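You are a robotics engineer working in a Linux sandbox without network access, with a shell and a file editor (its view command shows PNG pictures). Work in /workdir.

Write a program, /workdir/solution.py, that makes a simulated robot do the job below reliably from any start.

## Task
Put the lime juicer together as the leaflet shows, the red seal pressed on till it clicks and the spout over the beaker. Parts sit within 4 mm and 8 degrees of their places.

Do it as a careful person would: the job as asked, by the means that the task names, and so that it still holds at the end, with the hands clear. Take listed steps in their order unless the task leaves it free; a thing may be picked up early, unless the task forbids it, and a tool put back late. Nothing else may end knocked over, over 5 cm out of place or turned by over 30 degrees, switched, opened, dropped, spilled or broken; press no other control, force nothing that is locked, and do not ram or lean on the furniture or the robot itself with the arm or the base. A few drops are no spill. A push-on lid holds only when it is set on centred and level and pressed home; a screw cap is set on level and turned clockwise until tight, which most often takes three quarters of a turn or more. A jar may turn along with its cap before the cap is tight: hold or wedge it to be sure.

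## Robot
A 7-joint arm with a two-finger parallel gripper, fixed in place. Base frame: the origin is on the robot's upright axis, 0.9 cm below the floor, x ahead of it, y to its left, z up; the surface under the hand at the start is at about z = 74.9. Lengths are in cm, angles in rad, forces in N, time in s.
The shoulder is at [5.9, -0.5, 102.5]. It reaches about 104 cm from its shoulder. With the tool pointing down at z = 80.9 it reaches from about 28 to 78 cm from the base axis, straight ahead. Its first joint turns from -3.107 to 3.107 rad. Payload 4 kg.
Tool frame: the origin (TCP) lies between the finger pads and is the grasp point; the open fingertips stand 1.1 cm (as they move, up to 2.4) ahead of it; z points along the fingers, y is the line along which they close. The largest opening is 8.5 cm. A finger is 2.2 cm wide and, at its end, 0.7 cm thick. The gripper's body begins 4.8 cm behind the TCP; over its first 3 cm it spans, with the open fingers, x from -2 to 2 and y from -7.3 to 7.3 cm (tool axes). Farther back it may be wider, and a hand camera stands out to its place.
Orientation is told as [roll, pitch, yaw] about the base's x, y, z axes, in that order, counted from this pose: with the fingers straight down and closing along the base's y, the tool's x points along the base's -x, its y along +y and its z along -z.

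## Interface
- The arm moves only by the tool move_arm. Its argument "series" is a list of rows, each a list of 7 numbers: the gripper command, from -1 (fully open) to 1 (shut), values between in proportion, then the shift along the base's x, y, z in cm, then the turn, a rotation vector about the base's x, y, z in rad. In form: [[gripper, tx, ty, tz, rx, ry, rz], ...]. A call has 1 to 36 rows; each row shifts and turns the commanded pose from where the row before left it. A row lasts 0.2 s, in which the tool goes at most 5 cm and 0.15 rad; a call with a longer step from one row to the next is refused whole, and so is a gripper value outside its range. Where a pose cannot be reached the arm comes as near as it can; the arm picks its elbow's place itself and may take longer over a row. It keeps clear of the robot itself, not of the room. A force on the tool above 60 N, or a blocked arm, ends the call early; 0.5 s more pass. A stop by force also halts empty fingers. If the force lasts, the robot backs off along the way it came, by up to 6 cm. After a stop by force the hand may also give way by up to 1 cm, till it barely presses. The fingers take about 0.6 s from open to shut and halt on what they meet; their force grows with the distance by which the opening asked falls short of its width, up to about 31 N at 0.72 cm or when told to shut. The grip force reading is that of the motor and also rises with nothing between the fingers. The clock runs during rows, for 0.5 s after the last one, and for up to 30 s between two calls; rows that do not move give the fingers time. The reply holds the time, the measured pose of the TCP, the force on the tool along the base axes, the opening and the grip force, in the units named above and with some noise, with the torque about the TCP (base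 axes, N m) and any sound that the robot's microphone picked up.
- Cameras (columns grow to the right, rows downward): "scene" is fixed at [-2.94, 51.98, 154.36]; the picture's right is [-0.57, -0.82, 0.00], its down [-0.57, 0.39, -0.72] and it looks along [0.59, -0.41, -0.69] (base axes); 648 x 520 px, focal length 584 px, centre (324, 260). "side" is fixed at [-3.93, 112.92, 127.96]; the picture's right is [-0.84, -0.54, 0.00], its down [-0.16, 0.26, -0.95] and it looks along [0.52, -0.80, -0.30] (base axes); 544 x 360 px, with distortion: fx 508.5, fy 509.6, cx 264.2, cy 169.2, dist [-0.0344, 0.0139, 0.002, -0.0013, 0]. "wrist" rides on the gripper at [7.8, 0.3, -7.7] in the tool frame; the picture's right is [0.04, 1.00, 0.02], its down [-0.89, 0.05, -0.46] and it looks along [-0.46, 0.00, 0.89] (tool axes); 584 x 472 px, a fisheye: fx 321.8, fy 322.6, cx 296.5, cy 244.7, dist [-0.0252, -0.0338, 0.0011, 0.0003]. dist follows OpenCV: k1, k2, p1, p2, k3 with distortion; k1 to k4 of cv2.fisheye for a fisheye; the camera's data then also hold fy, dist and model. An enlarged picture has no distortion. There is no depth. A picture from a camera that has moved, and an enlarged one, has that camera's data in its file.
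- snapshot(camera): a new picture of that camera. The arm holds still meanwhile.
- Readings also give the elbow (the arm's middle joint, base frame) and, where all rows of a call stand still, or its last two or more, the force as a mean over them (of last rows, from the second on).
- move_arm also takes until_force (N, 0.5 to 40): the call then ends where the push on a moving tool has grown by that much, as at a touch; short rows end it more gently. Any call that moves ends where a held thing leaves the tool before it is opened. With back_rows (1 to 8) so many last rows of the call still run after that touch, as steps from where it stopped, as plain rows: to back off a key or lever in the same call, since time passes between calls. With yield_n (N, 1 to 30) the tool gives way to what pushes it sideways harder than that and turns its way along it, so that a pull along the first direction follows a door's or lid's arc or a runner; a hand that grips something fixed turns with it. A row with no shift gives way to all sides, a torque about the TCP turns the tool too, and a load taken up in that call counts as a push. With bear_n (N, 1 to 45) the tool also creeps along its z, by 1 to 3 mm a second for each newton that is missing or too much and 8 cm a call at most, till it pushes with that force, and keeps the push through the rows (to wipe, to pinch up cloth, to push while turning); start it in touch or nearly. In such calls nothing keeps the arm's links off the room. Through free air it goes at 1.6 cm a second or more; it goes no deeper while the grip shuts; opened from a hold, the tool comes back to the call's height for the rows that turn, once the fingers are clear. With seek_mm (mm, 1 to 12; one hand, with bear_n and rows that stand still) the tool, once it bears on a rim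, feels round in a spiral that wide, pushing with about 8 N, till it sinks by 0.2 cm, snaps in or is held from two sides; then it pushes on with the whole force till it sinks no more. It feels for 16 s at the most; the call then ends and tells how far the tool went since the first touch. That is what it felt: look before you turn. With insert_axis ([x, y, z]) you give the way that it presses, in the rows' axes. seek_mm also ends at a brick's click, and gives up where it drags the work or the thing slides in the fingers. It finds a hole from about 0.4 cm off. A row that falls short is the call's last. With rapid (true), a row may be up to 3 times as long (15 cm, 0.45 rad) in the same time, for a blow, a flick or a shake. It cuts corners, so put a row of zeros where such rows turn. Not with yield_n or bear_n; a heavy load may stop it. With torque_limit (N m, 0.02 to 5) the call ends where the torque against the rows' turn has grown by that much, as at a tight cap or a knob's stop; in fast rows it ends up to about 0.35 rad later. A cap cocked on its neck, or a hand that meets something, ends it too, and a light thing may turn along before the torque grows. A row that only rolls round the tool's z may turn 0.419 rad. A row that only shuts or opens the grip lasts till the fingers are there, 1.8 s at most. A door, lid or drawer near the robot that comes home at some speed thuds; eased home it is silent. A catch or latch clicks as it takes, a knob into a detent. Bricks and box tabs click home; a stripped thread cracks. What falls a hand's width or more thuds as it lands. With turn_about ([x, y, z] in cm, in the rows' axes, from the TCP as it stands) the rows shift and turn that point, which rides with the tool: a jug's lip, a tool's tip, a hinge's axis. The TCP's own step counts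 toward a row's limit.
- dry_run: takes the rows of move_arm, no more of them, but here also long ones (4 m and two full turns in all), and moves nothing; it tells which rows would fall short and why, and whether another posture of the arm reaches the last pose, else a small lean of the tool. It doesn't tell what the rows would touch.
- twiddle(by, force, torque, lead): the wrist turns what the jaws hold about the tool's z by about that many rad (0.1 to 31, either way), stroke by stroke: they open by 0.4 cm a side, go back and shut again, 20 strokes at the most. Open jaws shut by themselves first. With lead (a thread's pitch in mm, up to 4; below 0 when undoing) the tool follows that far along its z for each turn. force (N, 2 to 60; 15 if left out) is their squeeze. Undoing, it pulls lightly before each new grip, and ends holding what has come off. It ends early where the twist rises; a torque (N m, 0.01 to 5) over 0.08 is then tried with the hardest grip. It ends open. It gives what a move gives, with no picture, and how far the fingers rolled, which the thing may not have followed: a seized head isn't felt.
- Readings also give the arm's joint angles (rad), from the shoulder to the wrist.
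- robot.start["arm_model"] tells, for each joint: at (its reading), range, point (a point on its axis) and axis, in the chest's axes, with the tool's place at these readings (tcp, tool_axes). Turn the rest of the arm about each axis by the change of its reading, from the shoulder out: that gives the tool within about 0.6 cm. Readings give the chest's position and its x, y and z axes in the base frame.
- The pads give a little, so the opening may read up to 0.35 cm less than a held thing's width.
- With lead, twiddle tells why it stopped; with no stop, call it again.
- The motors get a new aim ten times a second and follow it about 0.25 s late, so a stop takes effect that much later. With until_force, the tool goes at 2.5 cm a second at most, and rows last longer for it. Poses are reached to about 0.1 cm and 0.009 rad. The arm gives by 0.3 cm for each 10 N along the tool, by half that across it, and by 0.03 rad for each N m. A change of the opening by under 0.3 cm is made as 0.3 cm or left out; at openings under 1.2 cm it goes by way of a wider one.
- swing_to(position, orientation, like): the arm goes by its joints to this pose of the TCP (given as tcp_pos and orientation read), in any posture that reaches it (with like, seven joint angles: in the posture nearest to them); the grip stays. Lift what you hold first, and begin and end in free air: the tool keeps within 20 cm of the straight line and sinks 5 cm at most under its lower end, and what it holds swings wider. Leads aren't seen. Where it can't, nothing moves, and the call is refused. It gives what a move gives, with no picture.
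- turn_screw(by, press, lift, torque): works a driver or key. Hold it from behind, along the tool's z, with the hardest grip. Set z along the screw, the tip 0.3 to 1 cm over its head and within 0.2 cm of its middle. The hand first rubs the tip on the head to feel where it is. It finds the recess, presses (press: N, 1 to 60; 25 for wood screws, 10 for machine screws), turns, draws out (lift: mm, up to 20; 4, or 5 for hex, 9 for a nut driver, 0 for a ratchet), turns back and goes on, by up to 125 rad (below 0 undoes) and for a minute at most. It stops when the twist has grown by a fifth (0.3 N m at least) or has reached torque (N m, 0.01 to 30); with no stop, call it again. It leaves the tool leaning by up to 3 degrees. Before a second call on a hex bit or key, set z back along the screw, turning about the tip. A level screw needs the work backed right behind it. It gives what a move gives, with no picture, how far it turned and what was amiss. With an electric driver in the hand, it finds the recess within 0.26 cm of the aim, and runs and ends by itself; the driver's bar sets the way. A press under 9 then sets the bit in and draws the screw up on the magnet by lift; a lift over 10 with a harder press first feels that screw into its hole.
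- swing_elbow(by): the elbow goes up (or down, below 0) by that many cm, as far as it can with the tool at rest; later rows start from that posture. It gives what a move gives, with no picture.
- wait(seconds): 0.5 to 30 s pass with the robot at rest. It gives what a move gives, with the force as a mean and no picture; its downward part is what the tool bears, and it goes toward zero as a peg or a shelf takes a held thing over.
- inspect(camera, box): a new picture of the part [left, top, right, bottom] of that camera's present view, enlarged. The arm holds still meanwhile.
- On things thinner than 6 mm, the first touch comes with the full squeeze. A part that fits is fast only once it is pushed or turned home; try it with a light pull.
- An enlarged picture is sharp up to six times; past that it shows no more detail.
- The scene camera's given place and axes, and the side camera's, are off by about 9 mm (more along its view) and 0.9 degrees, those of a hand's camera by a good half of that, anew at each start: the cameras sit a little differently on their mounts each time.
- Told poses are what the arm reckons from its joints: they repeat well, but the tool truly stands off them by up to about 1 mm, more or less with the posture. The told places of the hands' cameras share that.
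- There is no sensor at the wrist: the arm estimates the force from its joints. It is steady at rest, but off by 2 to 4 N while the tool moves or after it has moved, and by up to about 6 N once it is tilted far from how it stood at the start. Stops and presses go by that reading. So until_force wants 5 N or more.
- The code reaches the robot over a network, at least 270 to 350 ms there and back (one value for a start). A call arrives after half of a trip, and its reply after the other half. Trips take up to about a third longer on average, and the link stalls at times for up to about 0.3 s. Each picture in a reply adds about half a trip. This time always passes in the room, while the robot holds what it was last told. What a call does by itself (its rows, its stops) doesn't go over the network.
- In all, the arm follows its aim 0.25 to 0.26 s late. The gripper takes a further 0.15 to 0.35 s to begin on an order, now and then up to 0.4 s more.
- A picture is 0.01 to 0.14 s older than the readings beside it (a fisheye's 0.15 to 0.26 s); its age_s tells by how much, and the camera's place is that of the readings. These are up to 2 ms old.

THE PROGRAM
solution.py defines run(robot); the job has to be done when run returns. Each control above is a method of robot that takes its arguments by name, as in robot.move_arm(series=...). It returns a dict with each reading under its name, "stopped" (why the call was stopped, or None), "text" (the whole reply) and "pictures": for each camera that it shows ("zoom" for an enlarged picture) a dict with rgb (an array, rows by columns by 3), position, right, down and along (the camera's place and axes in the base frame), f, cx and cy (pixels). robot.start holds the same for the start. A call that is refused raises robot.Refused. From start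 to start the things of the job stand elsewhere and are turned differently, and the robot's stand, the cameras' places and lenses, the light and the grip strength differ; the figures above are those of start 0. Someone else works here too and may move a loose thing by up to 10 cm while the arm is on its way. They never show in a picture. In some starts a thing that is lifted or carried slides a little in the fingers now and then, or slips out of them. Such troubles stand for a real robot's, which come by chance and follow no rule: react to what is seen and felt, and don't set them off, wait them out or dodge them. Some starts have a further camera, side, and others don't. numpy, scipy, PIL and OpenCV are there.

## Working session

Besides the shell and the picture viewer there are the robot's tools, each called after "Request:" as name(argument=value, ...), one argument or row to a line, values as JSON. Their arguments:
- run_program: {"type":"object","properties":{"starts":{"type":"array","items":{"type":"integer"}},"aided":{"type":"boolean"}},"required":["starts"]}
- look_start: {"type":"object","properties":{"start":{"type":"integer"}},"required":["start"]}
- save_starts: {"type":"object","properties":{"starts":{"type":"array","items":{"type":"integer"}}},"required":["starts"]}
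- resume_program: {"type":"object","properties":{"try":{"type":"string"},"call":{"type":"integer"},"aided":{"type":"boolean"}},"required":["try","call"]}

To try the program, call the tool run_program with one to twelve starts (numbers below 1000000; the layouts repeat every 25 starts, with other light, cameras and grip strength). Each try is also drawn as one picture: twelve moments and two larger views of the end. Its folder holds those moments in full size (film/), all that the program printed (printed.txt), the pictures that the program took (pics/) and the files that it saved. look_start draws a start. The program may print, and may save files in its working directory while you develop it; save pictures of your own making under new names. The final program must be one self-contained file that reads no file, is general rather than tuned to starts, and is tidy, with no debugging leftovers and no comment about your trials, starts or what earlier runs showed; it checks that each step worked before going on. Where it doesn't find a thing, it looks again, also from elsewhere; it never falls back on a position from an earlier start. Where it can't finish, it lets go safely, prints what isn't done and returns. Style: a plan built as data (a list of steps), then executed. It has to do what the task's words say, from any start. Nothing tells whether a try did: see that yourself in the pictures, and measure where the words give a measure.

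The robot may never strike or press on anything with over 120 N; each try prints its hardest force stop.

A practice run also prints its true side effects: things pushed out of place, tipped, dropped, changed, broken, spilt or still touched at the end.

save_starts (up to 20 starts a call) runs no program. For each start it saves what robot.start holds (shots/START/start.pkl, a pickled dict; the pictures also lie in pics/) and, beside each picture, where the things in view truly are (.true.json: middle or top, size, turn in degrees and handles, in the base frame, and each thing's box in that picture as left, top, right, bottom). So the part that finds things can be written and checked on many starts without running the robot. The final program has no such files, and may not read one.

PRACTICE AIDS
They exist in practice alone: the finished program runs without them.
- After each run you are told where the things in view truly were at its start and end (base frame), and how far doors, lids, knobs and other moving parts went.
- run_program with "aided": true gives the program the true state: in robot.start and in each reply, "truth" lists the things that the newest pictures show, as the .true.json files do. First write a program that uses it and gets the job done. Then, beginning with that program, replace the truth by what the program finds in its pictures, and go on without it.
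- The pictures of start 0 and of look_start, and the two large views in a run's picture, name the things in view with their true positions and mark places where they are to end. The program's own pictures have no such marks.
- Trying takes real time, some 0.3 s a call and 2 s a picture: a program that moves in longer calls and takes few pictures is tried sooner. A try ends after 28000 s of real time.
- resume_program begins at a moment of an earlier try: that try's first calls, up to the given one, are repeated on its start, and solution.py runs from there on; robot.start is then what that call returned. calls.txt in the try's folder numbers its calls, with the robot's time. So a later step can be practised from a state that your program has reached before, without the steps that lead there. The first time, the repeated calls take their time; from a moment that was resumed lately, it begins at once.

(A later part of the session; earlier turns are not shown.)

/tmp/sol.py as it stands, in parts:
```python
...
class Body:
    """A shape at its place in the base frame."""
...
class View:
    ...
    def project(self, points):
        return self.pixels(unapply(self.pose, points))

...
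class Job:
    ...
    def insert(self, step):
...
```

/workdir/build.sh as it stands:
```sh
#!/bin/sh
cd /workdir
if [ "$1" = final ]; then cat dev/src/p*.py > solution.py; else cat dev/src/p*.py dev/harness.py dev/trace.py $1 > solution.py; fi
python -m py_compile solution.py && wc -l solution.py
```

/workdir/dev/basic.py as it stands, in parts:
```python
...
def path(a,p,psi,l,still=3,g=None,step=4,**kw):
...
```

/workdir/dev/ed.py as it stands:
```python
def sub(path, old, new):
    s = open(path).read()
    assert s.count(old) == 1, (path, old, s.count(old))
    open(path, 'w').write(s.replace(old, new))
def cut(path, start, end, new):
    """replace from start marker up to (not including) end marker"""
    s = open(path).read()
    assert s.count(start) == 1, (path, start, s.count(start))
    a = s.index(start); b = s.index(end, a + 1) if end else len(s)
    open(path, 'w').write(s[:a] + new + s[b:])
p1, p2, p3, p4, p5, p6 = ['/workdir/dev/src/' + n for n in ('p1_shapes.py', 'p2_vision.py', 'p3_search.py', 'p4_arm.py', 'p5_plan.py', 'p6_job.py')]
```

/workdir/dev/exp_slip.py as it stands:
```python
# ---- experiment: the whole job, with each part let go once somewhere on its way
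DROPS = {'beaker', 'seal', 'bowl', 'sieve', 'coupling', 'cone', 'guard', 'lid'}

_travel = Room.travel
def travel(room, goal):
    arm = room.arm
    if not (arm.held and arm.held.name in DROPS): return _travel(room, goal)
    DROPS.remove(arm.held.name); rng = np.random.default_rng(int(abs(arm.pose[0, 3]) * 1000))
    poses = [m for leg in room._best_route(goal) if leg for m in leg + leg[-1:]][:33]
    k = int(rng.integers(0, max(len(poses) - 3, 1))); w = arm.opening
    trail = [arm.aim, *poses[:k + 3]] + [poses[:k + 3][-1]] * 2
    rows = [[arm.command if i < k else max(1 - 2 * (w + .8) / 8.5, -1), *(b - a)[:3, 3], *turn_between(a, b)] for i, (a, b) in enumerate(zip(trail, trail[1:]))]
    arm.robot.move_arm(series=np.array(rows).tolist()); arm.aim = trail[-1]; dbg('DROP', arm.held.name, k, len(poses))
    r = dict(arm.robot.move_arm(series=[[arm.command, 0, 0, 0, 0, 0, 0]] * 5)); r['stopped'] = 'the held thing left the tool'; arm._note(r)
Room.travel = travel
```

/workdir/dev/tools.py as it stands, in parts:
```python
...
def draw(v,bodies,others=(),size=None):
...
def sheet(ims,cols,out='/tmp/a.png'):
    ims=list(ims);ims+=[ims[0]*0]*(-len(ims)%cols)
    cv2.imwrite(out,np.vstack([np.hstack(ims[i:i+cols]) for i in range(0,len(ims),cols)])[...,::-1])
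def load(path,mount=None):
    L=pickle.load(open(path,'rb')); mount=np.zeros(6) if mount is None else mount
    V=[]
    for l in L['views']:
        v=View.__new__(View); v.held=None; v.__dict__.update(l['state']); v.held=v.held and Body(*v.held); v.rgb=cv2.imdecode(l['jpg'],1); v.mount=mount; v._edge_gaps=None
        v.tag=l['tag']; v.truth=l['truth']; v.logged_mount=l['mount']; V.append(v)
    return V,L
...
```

```bash
cd /workdir && grep "FIT guard locate<pick views \[[0-9]*\]" runs/020_start114/debug.txt | cut -c1-70;  grep "FIT seal locate<pick views \[[0-9]*\]" runs/020_start127/debug.txt | cut -c1-70; cat > /tmp/d.py <<'EOF'
import sys,re; sys.path.insert(0,'/workdir/dev')
from tools import *
ims=[]
for run,n,h in (('020_start114','guard',280),('020_start127','seal',90)):
    V,L=load('/workdir/runs/%s/log.pkl'%run)
    for i in re.findall(r'FIT %s locate<pick views \[(\d+)\]'%n,open('/workdir/runs/%s/debug.txt'%run).read()):
        v=V[int(i)]; v.mount=L['views'][-1]['mount']; b=Body(*L['views'][int(i)]['fits'][-1][:3]); c=np.clip(v.project(b.middle).astype(int),h,584-h)
        ims.append(cv2.resize(draw(v,[])[c[1]-h:c[1]+h,c[0]-h:c[0]+h],(480,480)))
sheet(ims,4)
EOF
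python /tmp/d.py
```

```text
FIT guard locate<pick views [98] m 0.57/0.58 n 199 d [0.   0.01 0.  ] 
FIT guard locate<pick views [108] m 0.57/0.58 n 195 d [0.01 0.   0.  ]
FIT seal locate<pick views [22] m 0.61/0.63 n 83 d [-0.02  0.02  0.  ]
FIT seal locate<pick views [32] m 0.59/0.61 n 83 d [-0.02  0.02  0.  ]
```

View /tmp/a.png

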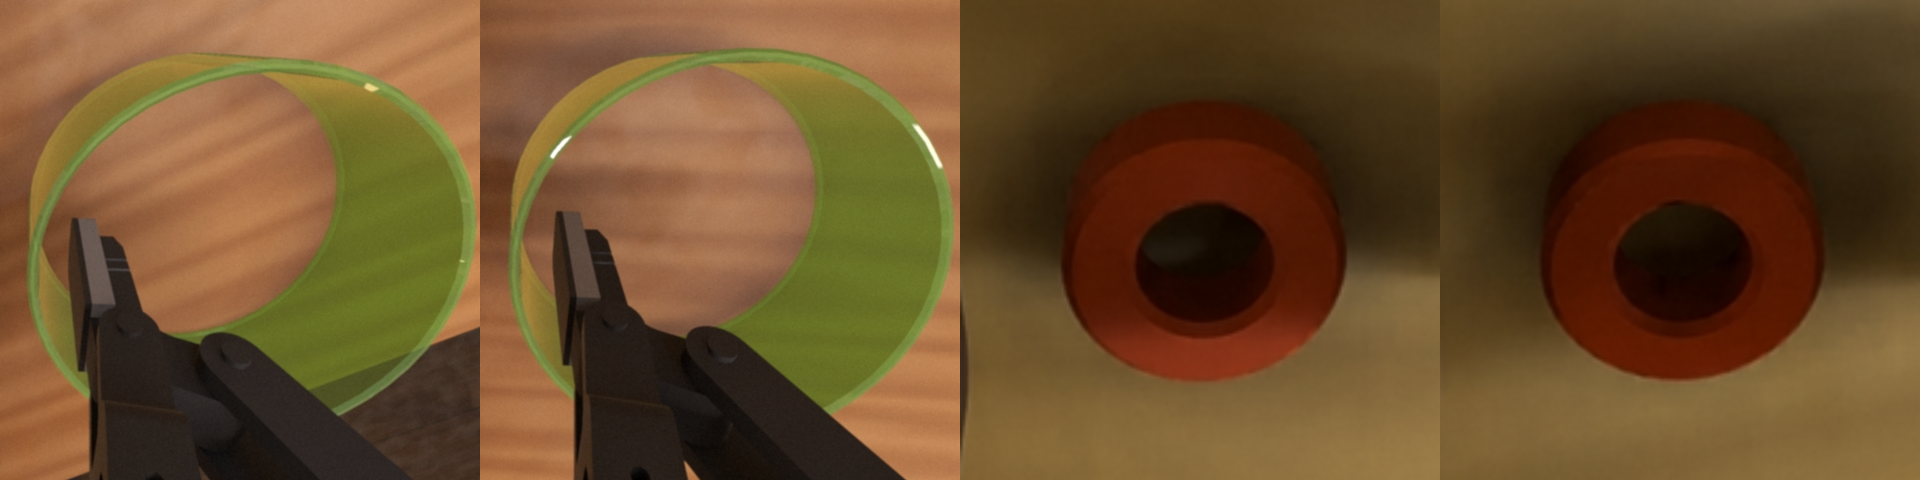

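```bash
cd /workdir && sed -i 's/max(len(poses) - 3, 1)/max(len(poses), 1)/' dev/exp_slip.py && python - <<'EOF'
import sys; sys.path.insert(0,'dev')
from ed import *
open('dev/exp_slip.py','a').write('''
import builtins
def print(*a):
    if 'slipped' not in a[0]: builtins.print(*a)
''')
sub('dev/exp_slip.py','[poses[:k + 3][-1]] * 2','[poses[:k + 3][-1]] * 3')
EOF
./build.sh dev/exp_slip.py
```

```text
1977 solution.py
```

Request:
run_program(
  starts=[129,130,131,132,133,134],
  aided=true,
)

```text
start 129: the program crashed; ended at 0 s after 0 calls; force stops 0; side effects: none; picture: runs/021_start129/film.png
truly, at the start (base frame, cm): juicer base middle [64.9, -19.3, 82.7], turned -90.0 degrees; juice beaker middle [46.3, -19.1, 78.7], turned -113.0 degrees; juice bowl middle [68.6, -47.7, 76.5], turned 65.0 degrees; pulp sieve middle [48.6, -41.0, 76.0], turned 172.0 degrees; drive coupling middle [51.5, -23.8, 76.0], turned -39.0 degrees; reamer cone middle [80.4, -29.7, 76.7], turned 85.0 degrees; splash guard middle [71.6, 3.6, 76.9], turned 7.0 degrees; juicer lid middle [64.2, 26.0, 76.2], turned 115.0 degrees; shaft seal middle [55.5, -0.2, 74.9], turned 85.0 degrees
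truly, at the end (base frame, cm): juicer base middle [64.9, -19.3, 82.7], turned -90.0 degrees; juice beaker middle [46.3, -19.1, 78.7], turned -113.0 degrees; juice bowl middle [68.6, -47.7, 76.5], turned 65.0 degrees; pulp sieve middle [48.6, -41.0, 76.0], turned 172.0 degrees; drive coupling middle [51.5, -23.8, 76.0], turned -39.0 degrees; reamer cone middle [80.4, -29.7, 76.7], turned 85.0 degrees; splash guard middle [71.6, 3.6, 76.9], turned 7.0 degrees; juicer lid middle [64.2, 26.0, 76.2], turned 115.0 degrees; shaft seal middle [55.5, -0.2, 74.9], turned 85.0 degrees
Traceback (most recent call last):
  File "solution.py", line 1946, in run
    try: _run(spy)
         ~~~~^^^^^
  File "solution.py", line 1850, in run
    if not job.complete(step):
           ~~~~~~~~~~~~^^^^^^
  File "solution.py", line 1815, in complete
    self.eyes.survey(step)
    ~~~~~~~~~~~~~~~~^^^^^^
  File "solution.py", line 1918, in w
    if not show: dbg('>>', name, *[getattr(x, 'part', '') for x in a[1:2]], 'cpu %.0f' % time.process_time())
                 ~~~^^^^^^^^^^^^^^^^^^^^^^^^^^^^^^^^^^^^^^^^^^^^^^^^^^^^^^^^^^^^^^^^^^^^^^^^^^^^^^^^^^^^^^^^^
  File "solution.py", line 1869, in dbg
    def dbg(*a): print(*a, file=_dbg, flush=True)
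                 ~~~~~^^^^^^^^^^^^^^^^^^^^^^^^^^^
TypeError: print() got an unexpected keyword argument 'file'

During handling of the above exception, another exception occurred:

Traceback (most recent call last):
  File "solution.py", line 1948, in run
    dbg(traceback.format_exc()); print(traceback.format_exc()[-400:])
    ~~~^^^^^^^^^^^^^^^^^^^^^^^^
  File "solution.py", line 1869, in dbg
    def dbg(*a): print(*a, file=_dbg, flush=True)
                 ~~~~~^^^^^^^^^^^^^^^^^^^^^^^^^^^
TypeError: print() got an unexpected keyword argument 'file'

start 130: the program crashed; ended at 0 s after 0 calls; force stops 0; side effects: none; picture: runs/021_start130/film.png
truly, at the start (base frame, cm): juicer base middle [68.1, -17.4, 81.7], turned -58.0 degrees; juice beaker middle [39.6, -25.1, 77.8], turned -95.0 degrees; juice bowl middle [67.1, -39.2, 75.8], turned 47.0 degrees; pulp sieve middle [68.0, 5.6, 75.2], turned -177.0 degrees; drive coupling middle [48.1, -19.1, 75.3], turned -78.0 degrees; reamer cone middle [38.3, -13.7, 75.9], turned 95.0 degrees; splash guard middle [43.1, -35.5, 76.1], turned 66.0 degrees; juicer lid middle [50.6, 12.1, 75.4], turned 169.0 degrees; shaft seal middle [58.3, -0.5, 74.2], turned -44.0 degrees
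truly, at the end (base frame, cm): juicer base middle [68.1, -17.4, 81.7], turned -58.0 degrees; juice beaker middle [39.6, -25.1, 77.8], turned -95.0 degrees; juice bowl middle [67.1, -39.2, 75.8], turned 47.0 degrees; pulp sieve middle [68.0, 5.6, 75.2], turned -177.0 degrees; drive coupling middle [48.1, -19.1, 75.3], turned -78.0 degrees; reamer cone middle [38.3, -13.7, 75.9], turned 95.0 degrees; splash guard middle [43.1, -35.5, 76.1], turned 66.0 degrees; juicer lid middle [50.6, 12.1, 75.4], turned 169.0 degrees; shaft seal middle [58.3, -0.5, 74.2], turned -44.0 degrees
Traceback (most recent call last):
  File "solution.py", line 1946, in run
    try: _run(spy)
         ~~~~^^^^^
  File "solution.py", line 1850, in run
    if not job.complete(step):
           ~~~~~~~~~~~~^^^^^^
  File "solution.py", line 1815, in complete
    self.eyes.survey(step)
    ~~~~~~~~~~~~~~~~^^^^^^
  File "solution.py", line 1918, in w
    if not show: dbg('>>', name, *[getattr(x, 'part', '') for x in a[1:2]], 'cpu %.0f' % time.process_time())
                 ~~~^^^^^^^^^^^^^^^^^^^^^^^^^^^^^^^^^^^^^^^^^^^^^^^^^^^^^^^^^^^^^^^^^^^^^^^^^^^^^^^^^^^^^^^^^
  File "solution.py", line 1869, in dbg
    def dbg(*a): print(*a, file=_dbg, flush=True)
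                 ~~~~~^^^^^^^^^^^^^^^^^^^^^^^^^^^
TypeError: print() got an unexpected keyword argument 'file'

During handling of the above exception, another exception occurred:

Traceback (most recent call last):
  File "solution.py", line 1948, in run
    dbg(traceback.format_exc()); print(traceback.format_exc()[-400:])
    ~~~^^^^^^^^^^^^^^^^^^^^^^^^
  File "solution.py", line 1869, in dbg
    def dbg(*a): print(*a, file=_dbg, flush=True)
                 ~~~~~^^^^^^^^^^^^^^^^^^^^^^^^^^^
TypeError: print() got an unexpected keyword argument 'file'

start 131: the program crashed; ended at 0 s after 0 calls; force stops 0; side effects: none; picture: runs/021_start131/film.png
truly, at the start (base frame, cm): juicer base middle [64.7, -8.4, 81.1], turned -92.0 degrees; juice beaker middle [45.9, -13.9, 77.2], turned 0.0 degrees; juice bowl middle [61.6, 40.3, 75.1], turned 36.0 degrees; pulp sieve middle [41.5, 31.5, 74.6], turned 148.0 degrees; drive coupling middle [46.2, 7.6, 74.6], turned 70.0 degrees; reamer cone middle [55.4, 10.9, 75.2], turned -113.0 degrees; splash guard middle [82.4, -29.2, 75.5], turned -120.0 degrees; juicer lid middle [52.9, -29.8, 74.8], turned 96.0 degrees; shaft seal middle [48.5, -1.4, 73.5], turned -176.0 degrees
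truly, at the end (base frame, cm): juicer base middle [64.7, -8.4, 81.1], turned -92.0 degrees; juice beaker middle [45.9, -13.9, 77.2], turned 0.0 degrees; juice bowl middle [61.6, 40.3, 75.1], turned 36.0 degrees; pulp sieve middle [41.5, 31.5, 74.6], turned 148.0 degrees; drive coupling middle [46.2, 7.6, 74.6], turned 70.0 degrees; reamer cone middle [55.4, 10.9, 75.2], turned -113.0 degrees; splash guard middle [82.4, -29.2, 75.5], turned -120.0 degrees; juicer lid middle [52.9, -29.8, 74.8], turned 96.0 degrees; shaft seal middle [48.5, -1.4, 73.5], turned -176.0 degrees
Traceback (most recent call last):
  File "solution.py", line 1946, in run
    try: _run(spy)
         ~~~~^^^^^
  File "solution.py", line 1850, in run
    if not job.complete(step):
           ~~~~~~~~~~~~^^^^^^
  File "solution.py", line 1815, in complete
    self.eyes.survey(step)
    ~~~~~~~~~~~~~~~~^^^^^^
  File "solution.py", line 1918, in w
    if not show: dbg('>>', name, *[getattr(x, 'part', '') for x in a[1:2]], 'cpu %.0f' % time.process_time())
                 ~~~^^^^^^^^^^^^^^^^^^^^^^^^^^^^^^^^^^^^^^^^^^^^^^^^^^^^^^^^^^^^^^^^^^^^^^^^^^^^^^^^^^^^^^^^^
  File "solution.py", line 1869, in dbg
    def dbg(*a): print(*a, file=_dbg, flush=True)
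                 ~~~~~^^^^^^^^^^^^^^^^^^^^^^^^^^^
TypeError: print() got an unexpected keyword argument 'file'

During handling of the above exception, another exception occurred:

Traceback (most recent call last):
  File "solution.py", line 1948, in run
    dbg(traceback.format_exc()); print(traceback.format_exc()[-400:])
    ~~~^^^^^^^^^^^^^^^^^^^^^^^^
  File "solution.py", line 1869, in dbg
    def dbg(*a): print(*a, file=_dbg, flush=True)
                 ~~~~~^^^^^^^^^^^^^^^^^^^^^^^^^^^
TypeError: print() got an unexpected keyword argument 'file'

start 132: the program crashed; ended at 0 s after 0 calls; force stops 0; side effects: none; picture: runs/021_start132/film.png
truly, at the start (base frame, cm): juicer base middle [61.0, -2.8, 83.3], turned -107.0 degrees; juice beaker middle [35.4, 2.7, 79.2], turned -141.0 degrees; juice bowl middle [60.7, 17.4, 77.1], turned -81.0 degrees; pulp sieve middle [62.7, -36.4, 76.5], turned 159.0 degrees; drive coupling middle [33.6, -27.0, 76.6], turned -104.0 degrees; reamer cone middle [35.6, -12.1, 77.2], turned -130.0 degrees; splash guard middle [40.0, 21.9, 77.5], turned -47.0 degrees; juicer lid middle [37.2, -44.0, 76.7], turned -86.0 degrees; shaft seal middle [48.5, -1.0, 75.4], turned 42.0 degrees
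truly, at the end (base frame, cm): juicer base middle [61.0, -2.8, 83.3], turned -107.0 degrees; juice beaker middle [35.4, 2.7, 79.2], turned -141.0 degrees; juice bowl middle [60.7, 17.4, 77.1], turned -81.0 degrees; pulp sieve middle [62.7, -36.4, 76.5], turned 159.0 degrees; drive coupling middle [33.6, -27.0, 76.6], turned -104.0 degrees; reamer cone middle [35.6, -12.1, 77.2], turned -130.0 degrees; splash guard middle [40.0, 21.9, 77.5], turned -47.0 degrees; juicer lid middle [37.2, -44.0, 76.7], turned -86.0 degrees; shaft seal middle [48.5, -1.0, 75.4], turned 42.0 degrees
Traceback (most recent call last):
  File "solution.py", line 1946, in run
    try: _run(spy)
         ~~~~^^^^^
  File "solution.py", line 1850, in run
    if not job.complete(step):
           ~~~~~~~~~~~~^^^^^^
  File "solution.py", line 1815, in complete
    self.eyes.survey(step)
    ~~~~~~~~~~~~~~~~^^^^^^
  File "solution.py", line 1918, in w
    if not show: dbg('>>', name, *[getattr(x, 'part', '') for x in a[1:2]], 'cpu %.0f' % time.process_time())
                 ~~~^^^^^^^^^^^^^^^^^^^^^^^^^^^^^^^^^^^^^^^^^^^^^^^^^^^^^^^^^^^^^^^^^^^^^^^^^^^^^^^^^^^^^^^^^
  File "solution.py", line 1869, in dbg
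    def dbg(*a): print(*a, file=_dbg, flush=True)
                 ~~~~~^^^^^^^^^^^^^^^^^^^^^^^^^^^
TypeError: print() got an unexpected keyword argument 'file'

During handling of the above exception, another exception occurred:

Traceback (most recent call last):
  File "solution.py", line 1948, in run
    dbg(traceback.format_exc()); print(traceback.format_exc()[-400:])
    ~~~^^^^^^^^^^^^^^^^^^^^^^^^
  File "solution.py", line 1869, in dbg
    def dbg(*a): print(*a, file=_dbg, flush=True)
                 ~~~~~^^^^^^^^^^^^^^^^^^^^^^^^^^^
TypeError: print() got an unexpected keyword argument 'file'

start 133: the program crashed; ended at 0 s after 0 calls; force stops 0; side effects: none; picture: runs/021_start133/film.png
truly, at the start (base frame, cm): juicer base middle [63.3, -10.0, 81.6], turned -110.0 degrees; juice beaker middle [46.6, -14.9, 77.8], turned -35.0 degrees; juice bowl middle [53.1, 16.1, 75.7], turned 144.0 degrees; pulp sieve middle [83.3, -30.9, 75.2], turned -21.0 degrees; drive coupling middle [79.0, -9.5, 75.2], turned 9.0 degrees; reamer cone middle [46.9, -1.3, 75.9], turned 9.0 degrees; splash guard middle [69.2, 21.3, 76.1], turned 121.0 degrees; juicer lid middle [54.6, -31.0, 75.4], turned 77.0 degrees; shaft seal middle [42.9, -10.4, 74.2], turned -160.0 degrees
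truly, at the end (base frame, cm): juicer base middle [63.3, -10.0, 81.6], turned -110.0 degrees; juice beaker middle [46.6, -14.9, 77.8], turned -35.0 degrees; juice bowl middle [53.1, 16.1, 75.7], turned 144.0 degrees; pulp sieve middle [83.3, -30.9, 75.2], turned -21.0 degrees; drive coupling middle [79.0, -9.5, 75.2], turned 9.0 degrees; reamer cone middle [46.9, -1.3, 75.9], turned 9.0 degrees; splash guard middle [69.2, 21.3, 76.1], turned 121.0 degrees; juicer lid middle [54.6, -31.0, 75.4], turned 77.0 degrees; shaft seal middle [42.9, -10.4, 74.2], turned -160.0 degrees
Traceback (most recent call last):
  File "solution.py", line 1946, in run
    try: _run(spy)
         ~~~~^^^^^
  File "solution.py", line 1850, in run
    if not job.complete(step):
           ~~~~~~~~~~~~^^^^^^
  File "solution.py", line 1815, in complete
    self.eyes.survey(step)
    ~~~~~~~~~~~~~~~~^^^^^^
  File "solution.py", line 1918, in w
    if not show: dbg('>>', name, *[getattr(x, 'part', '') for x in a[1:2]], 'cpu %.0f' % time.process_time())
                 ~~~^^^^^^^^^^^^^^^^^^^^^^^^^^^^^^^^^^^^^^^^^^^^^^^^^^^^^^^^^^^^^^^^^^^^^^^^^^^^^^^^^^^^^^^^^
  File "solution.py", line 1869, in dbg
    def dbg(*a): print(*a, file=_dbg, flush=True)
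                 ~~~~~^^^^^^^^^^^^^^^^^^^^^^^^^^^
TypeError: print() got an unexpected keyword argument 'file'

During handling of the above exception, another exception occurred:

Traceback (most recent call last):
  File "solution.py", line 1948, in run
    dbg(traceback.format_exc()); print(traceback.format_exc()[-400:])
    ~~~^^^^^^^^^^^^^^^^^^^^^^^^
  File "solution.py", line 1869, in dbg
    def dbg(*a): print(*a, file=_dbg, flush=True)
                 ~~~~~^^^^^^^^^^^^^^^^^^^^^^^^^^^
TypeError: print() got an unexpected keyword argument 'file'

start 134: the program crashed; ended at 0 s after 0 calls; force stops 0; side effects: none; picture: runs/021_start134/film.png
truly, at the start (base frame, cm): juicer base middle [60.9, -31.0, 81.5], turned -170.0 degrees; juice beaker middle [38.5, -30.0, 77.4], turned 83.0 degrees; juice bowl middle [68.4, -52.9, 75.3], turned 107.0 degrees; pulp sieve middle [44.7, -47.5, 74.7], turned -143.0 degrees; drive coupling middle [42.4, -12.8, 74.8], turned -179.0 degrees; reamer cone middle [48.7, -11.2, 75.4], turned 90.0 degrees; splash guard middle [62.9, -1.2, 75.7], turned -36.0 degrees; juicer lid middle [45.9, 19.0, 74.9], turned 6.0 degrees; shaft seal middle [71.9, -13.2, 73.6], turned -11.0 degrees
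truly, at the end (base frame, cm): juicer base middle [60.9, -31.0, 81.5], turned -170.0 degrees; juice beaker middle [38.5, -30.0, 77.4], turned 83.0 degrees; juice bowl middle [68.4, -52.9, 75.3], turned 107.0 degrees; pulp sieve middle [44.7, -47.5, 74.7], turned -143.0 degrees; drive coupling middle [42.4, -12.8, 74.8], turned -179.0 degrees; reamer cone middle [48.7, -11.2, 75.4], turned 90.0 degrees; splash guard middle [62.9, -1.2, 75.7], turned -36.0 degrees; juicer lid middle [45.9, 19.0, 74.9], turned 6.0 degrees; shaft seal middle [71.9, -13.2, 73.6], turned -11.0 degrees
Traceback (most recent call last):
  File "solution.py", line 1946, in run
    try: _run(spy)
         ~~~~^^^^^
  File "solution.py", line 1850, in run
    if not job.complete(step):
           ~~~~~~~~~~~~^^^^^^
  File "solution.py", line 1815, in complete
    self.eyes.survey(step)
    ~~~~~~~~~~~~~~~~^^^^^^
  File "solution.py", line 1918, in w
    if not show: dbg('>>', name, *[getattr(x, 'part', '') for x in a[1:2]], 'cpu %.0f' % time.process_time())
                 ~~~^^^^^^^^^^^^^^^^^^^^^^^^^^^^^^^^^^^^^^^^^^^^^^^^^^^^^^^^^^^^^^^^^^^^^^^^^^^^^^^^^^^^^^^^^
  File "solution.py", line 1869, in dbg
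    def dbg(*a): print(*a, file=_dbg, flush=True)
                 ~~~~~^^^^^^^^^^^^^^^^^^^^^^^^^^^
TypeError: print() got an unexpected keyword argument 'file'

During handling of the above exception, another exception occurred:

Traceback (most recent call last):
  File "solution.py", line 1948, in run
    dbg(traceback.format_exc()); print(traceback.format_exc()[-400:])
    ~~~^^^^^^^^^^^^^^^^^^^^^^^^
  File "solution.py", line 1869, in dbg
    def dbg(*a): print(*a, file=_dbg, flush=True)
                 ~~~~~^^^^^^^^^^^^^^^^^^^^^^^^^^^
TypeError: print() got an unexpected keyword argument 'file'
```

```bash
cd /workdir && cat dev/exp_slip.py && cat build.sh && wc -l dev/src/*.py
```

```text
# ---- experiment: the whole job, with each part let go once somewhere on its way
DROPS = {'beaker', 'seal', 'bowl', 'sieve', 'coupling', 'cone', 'guard', 'lid'}

_travel = Room.travel
def travel(room, goal):
    arm = room.arm
    if not (arm.held and arm.held.name in DROPS): return _travel(room, goal)
    DROPS.remove(arm.held.name); rng = np.random.default_rng(int(abs(arm.pose[0, 3]) * 1000))
    poses = [m for leg in room._best_route(goal) if leg for m in leg + leg[-1:]][:33]
    k = int(rng.integers(0, max(len(poses), 1))); w = arm.opening
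    trail = [arm.aim, *poses[:k + 3]] + [poses[:k + 3][-1]] * 3
    rows = [[arm.command if i < k else max(1 - 2 * (w + .8) / 8.5, -1), *(b - a)[:3, 3], *turn_between(a, b)] for i, (a, b) in enumerate(zip(trail, trail[1:]))]
    arm.robot.move_arm(series=np.array(rows).tolist()); arm.aim = trail[-1]; dbg('DROP', arm.held.name, k, len(poses))
    r = dict(arm.robot.move_arm(series=[[arm.command, 0, 0, 0, 0, 0, 0]] * 5)); r['stopped'] = 'the held thing left the tool'; arm._note(r)
Room.travel = travel

import builtins
def print(*a):
    if 'slipped' not in a[0]: builtins.print(*a)
#!/bin/sh
cd /workdir
if [ "$1" = final ]; then cat dev/src/p*.py > solution.py; else cat dev/src/p*.py dev/harness.py dev/trace.py $1 > solution.py; fi
python -m py_compile solution.py && wc -l solution.py
  401 dev/src/p1_shapes.py
  253 dev/src/p2_vision.py
  187 dev/src/p3_search.py
  363 dev/src/p4_arm.py
  214 dev/src/p5_plan.py
  441 dev/src/p6_job.py
 1859 total
```

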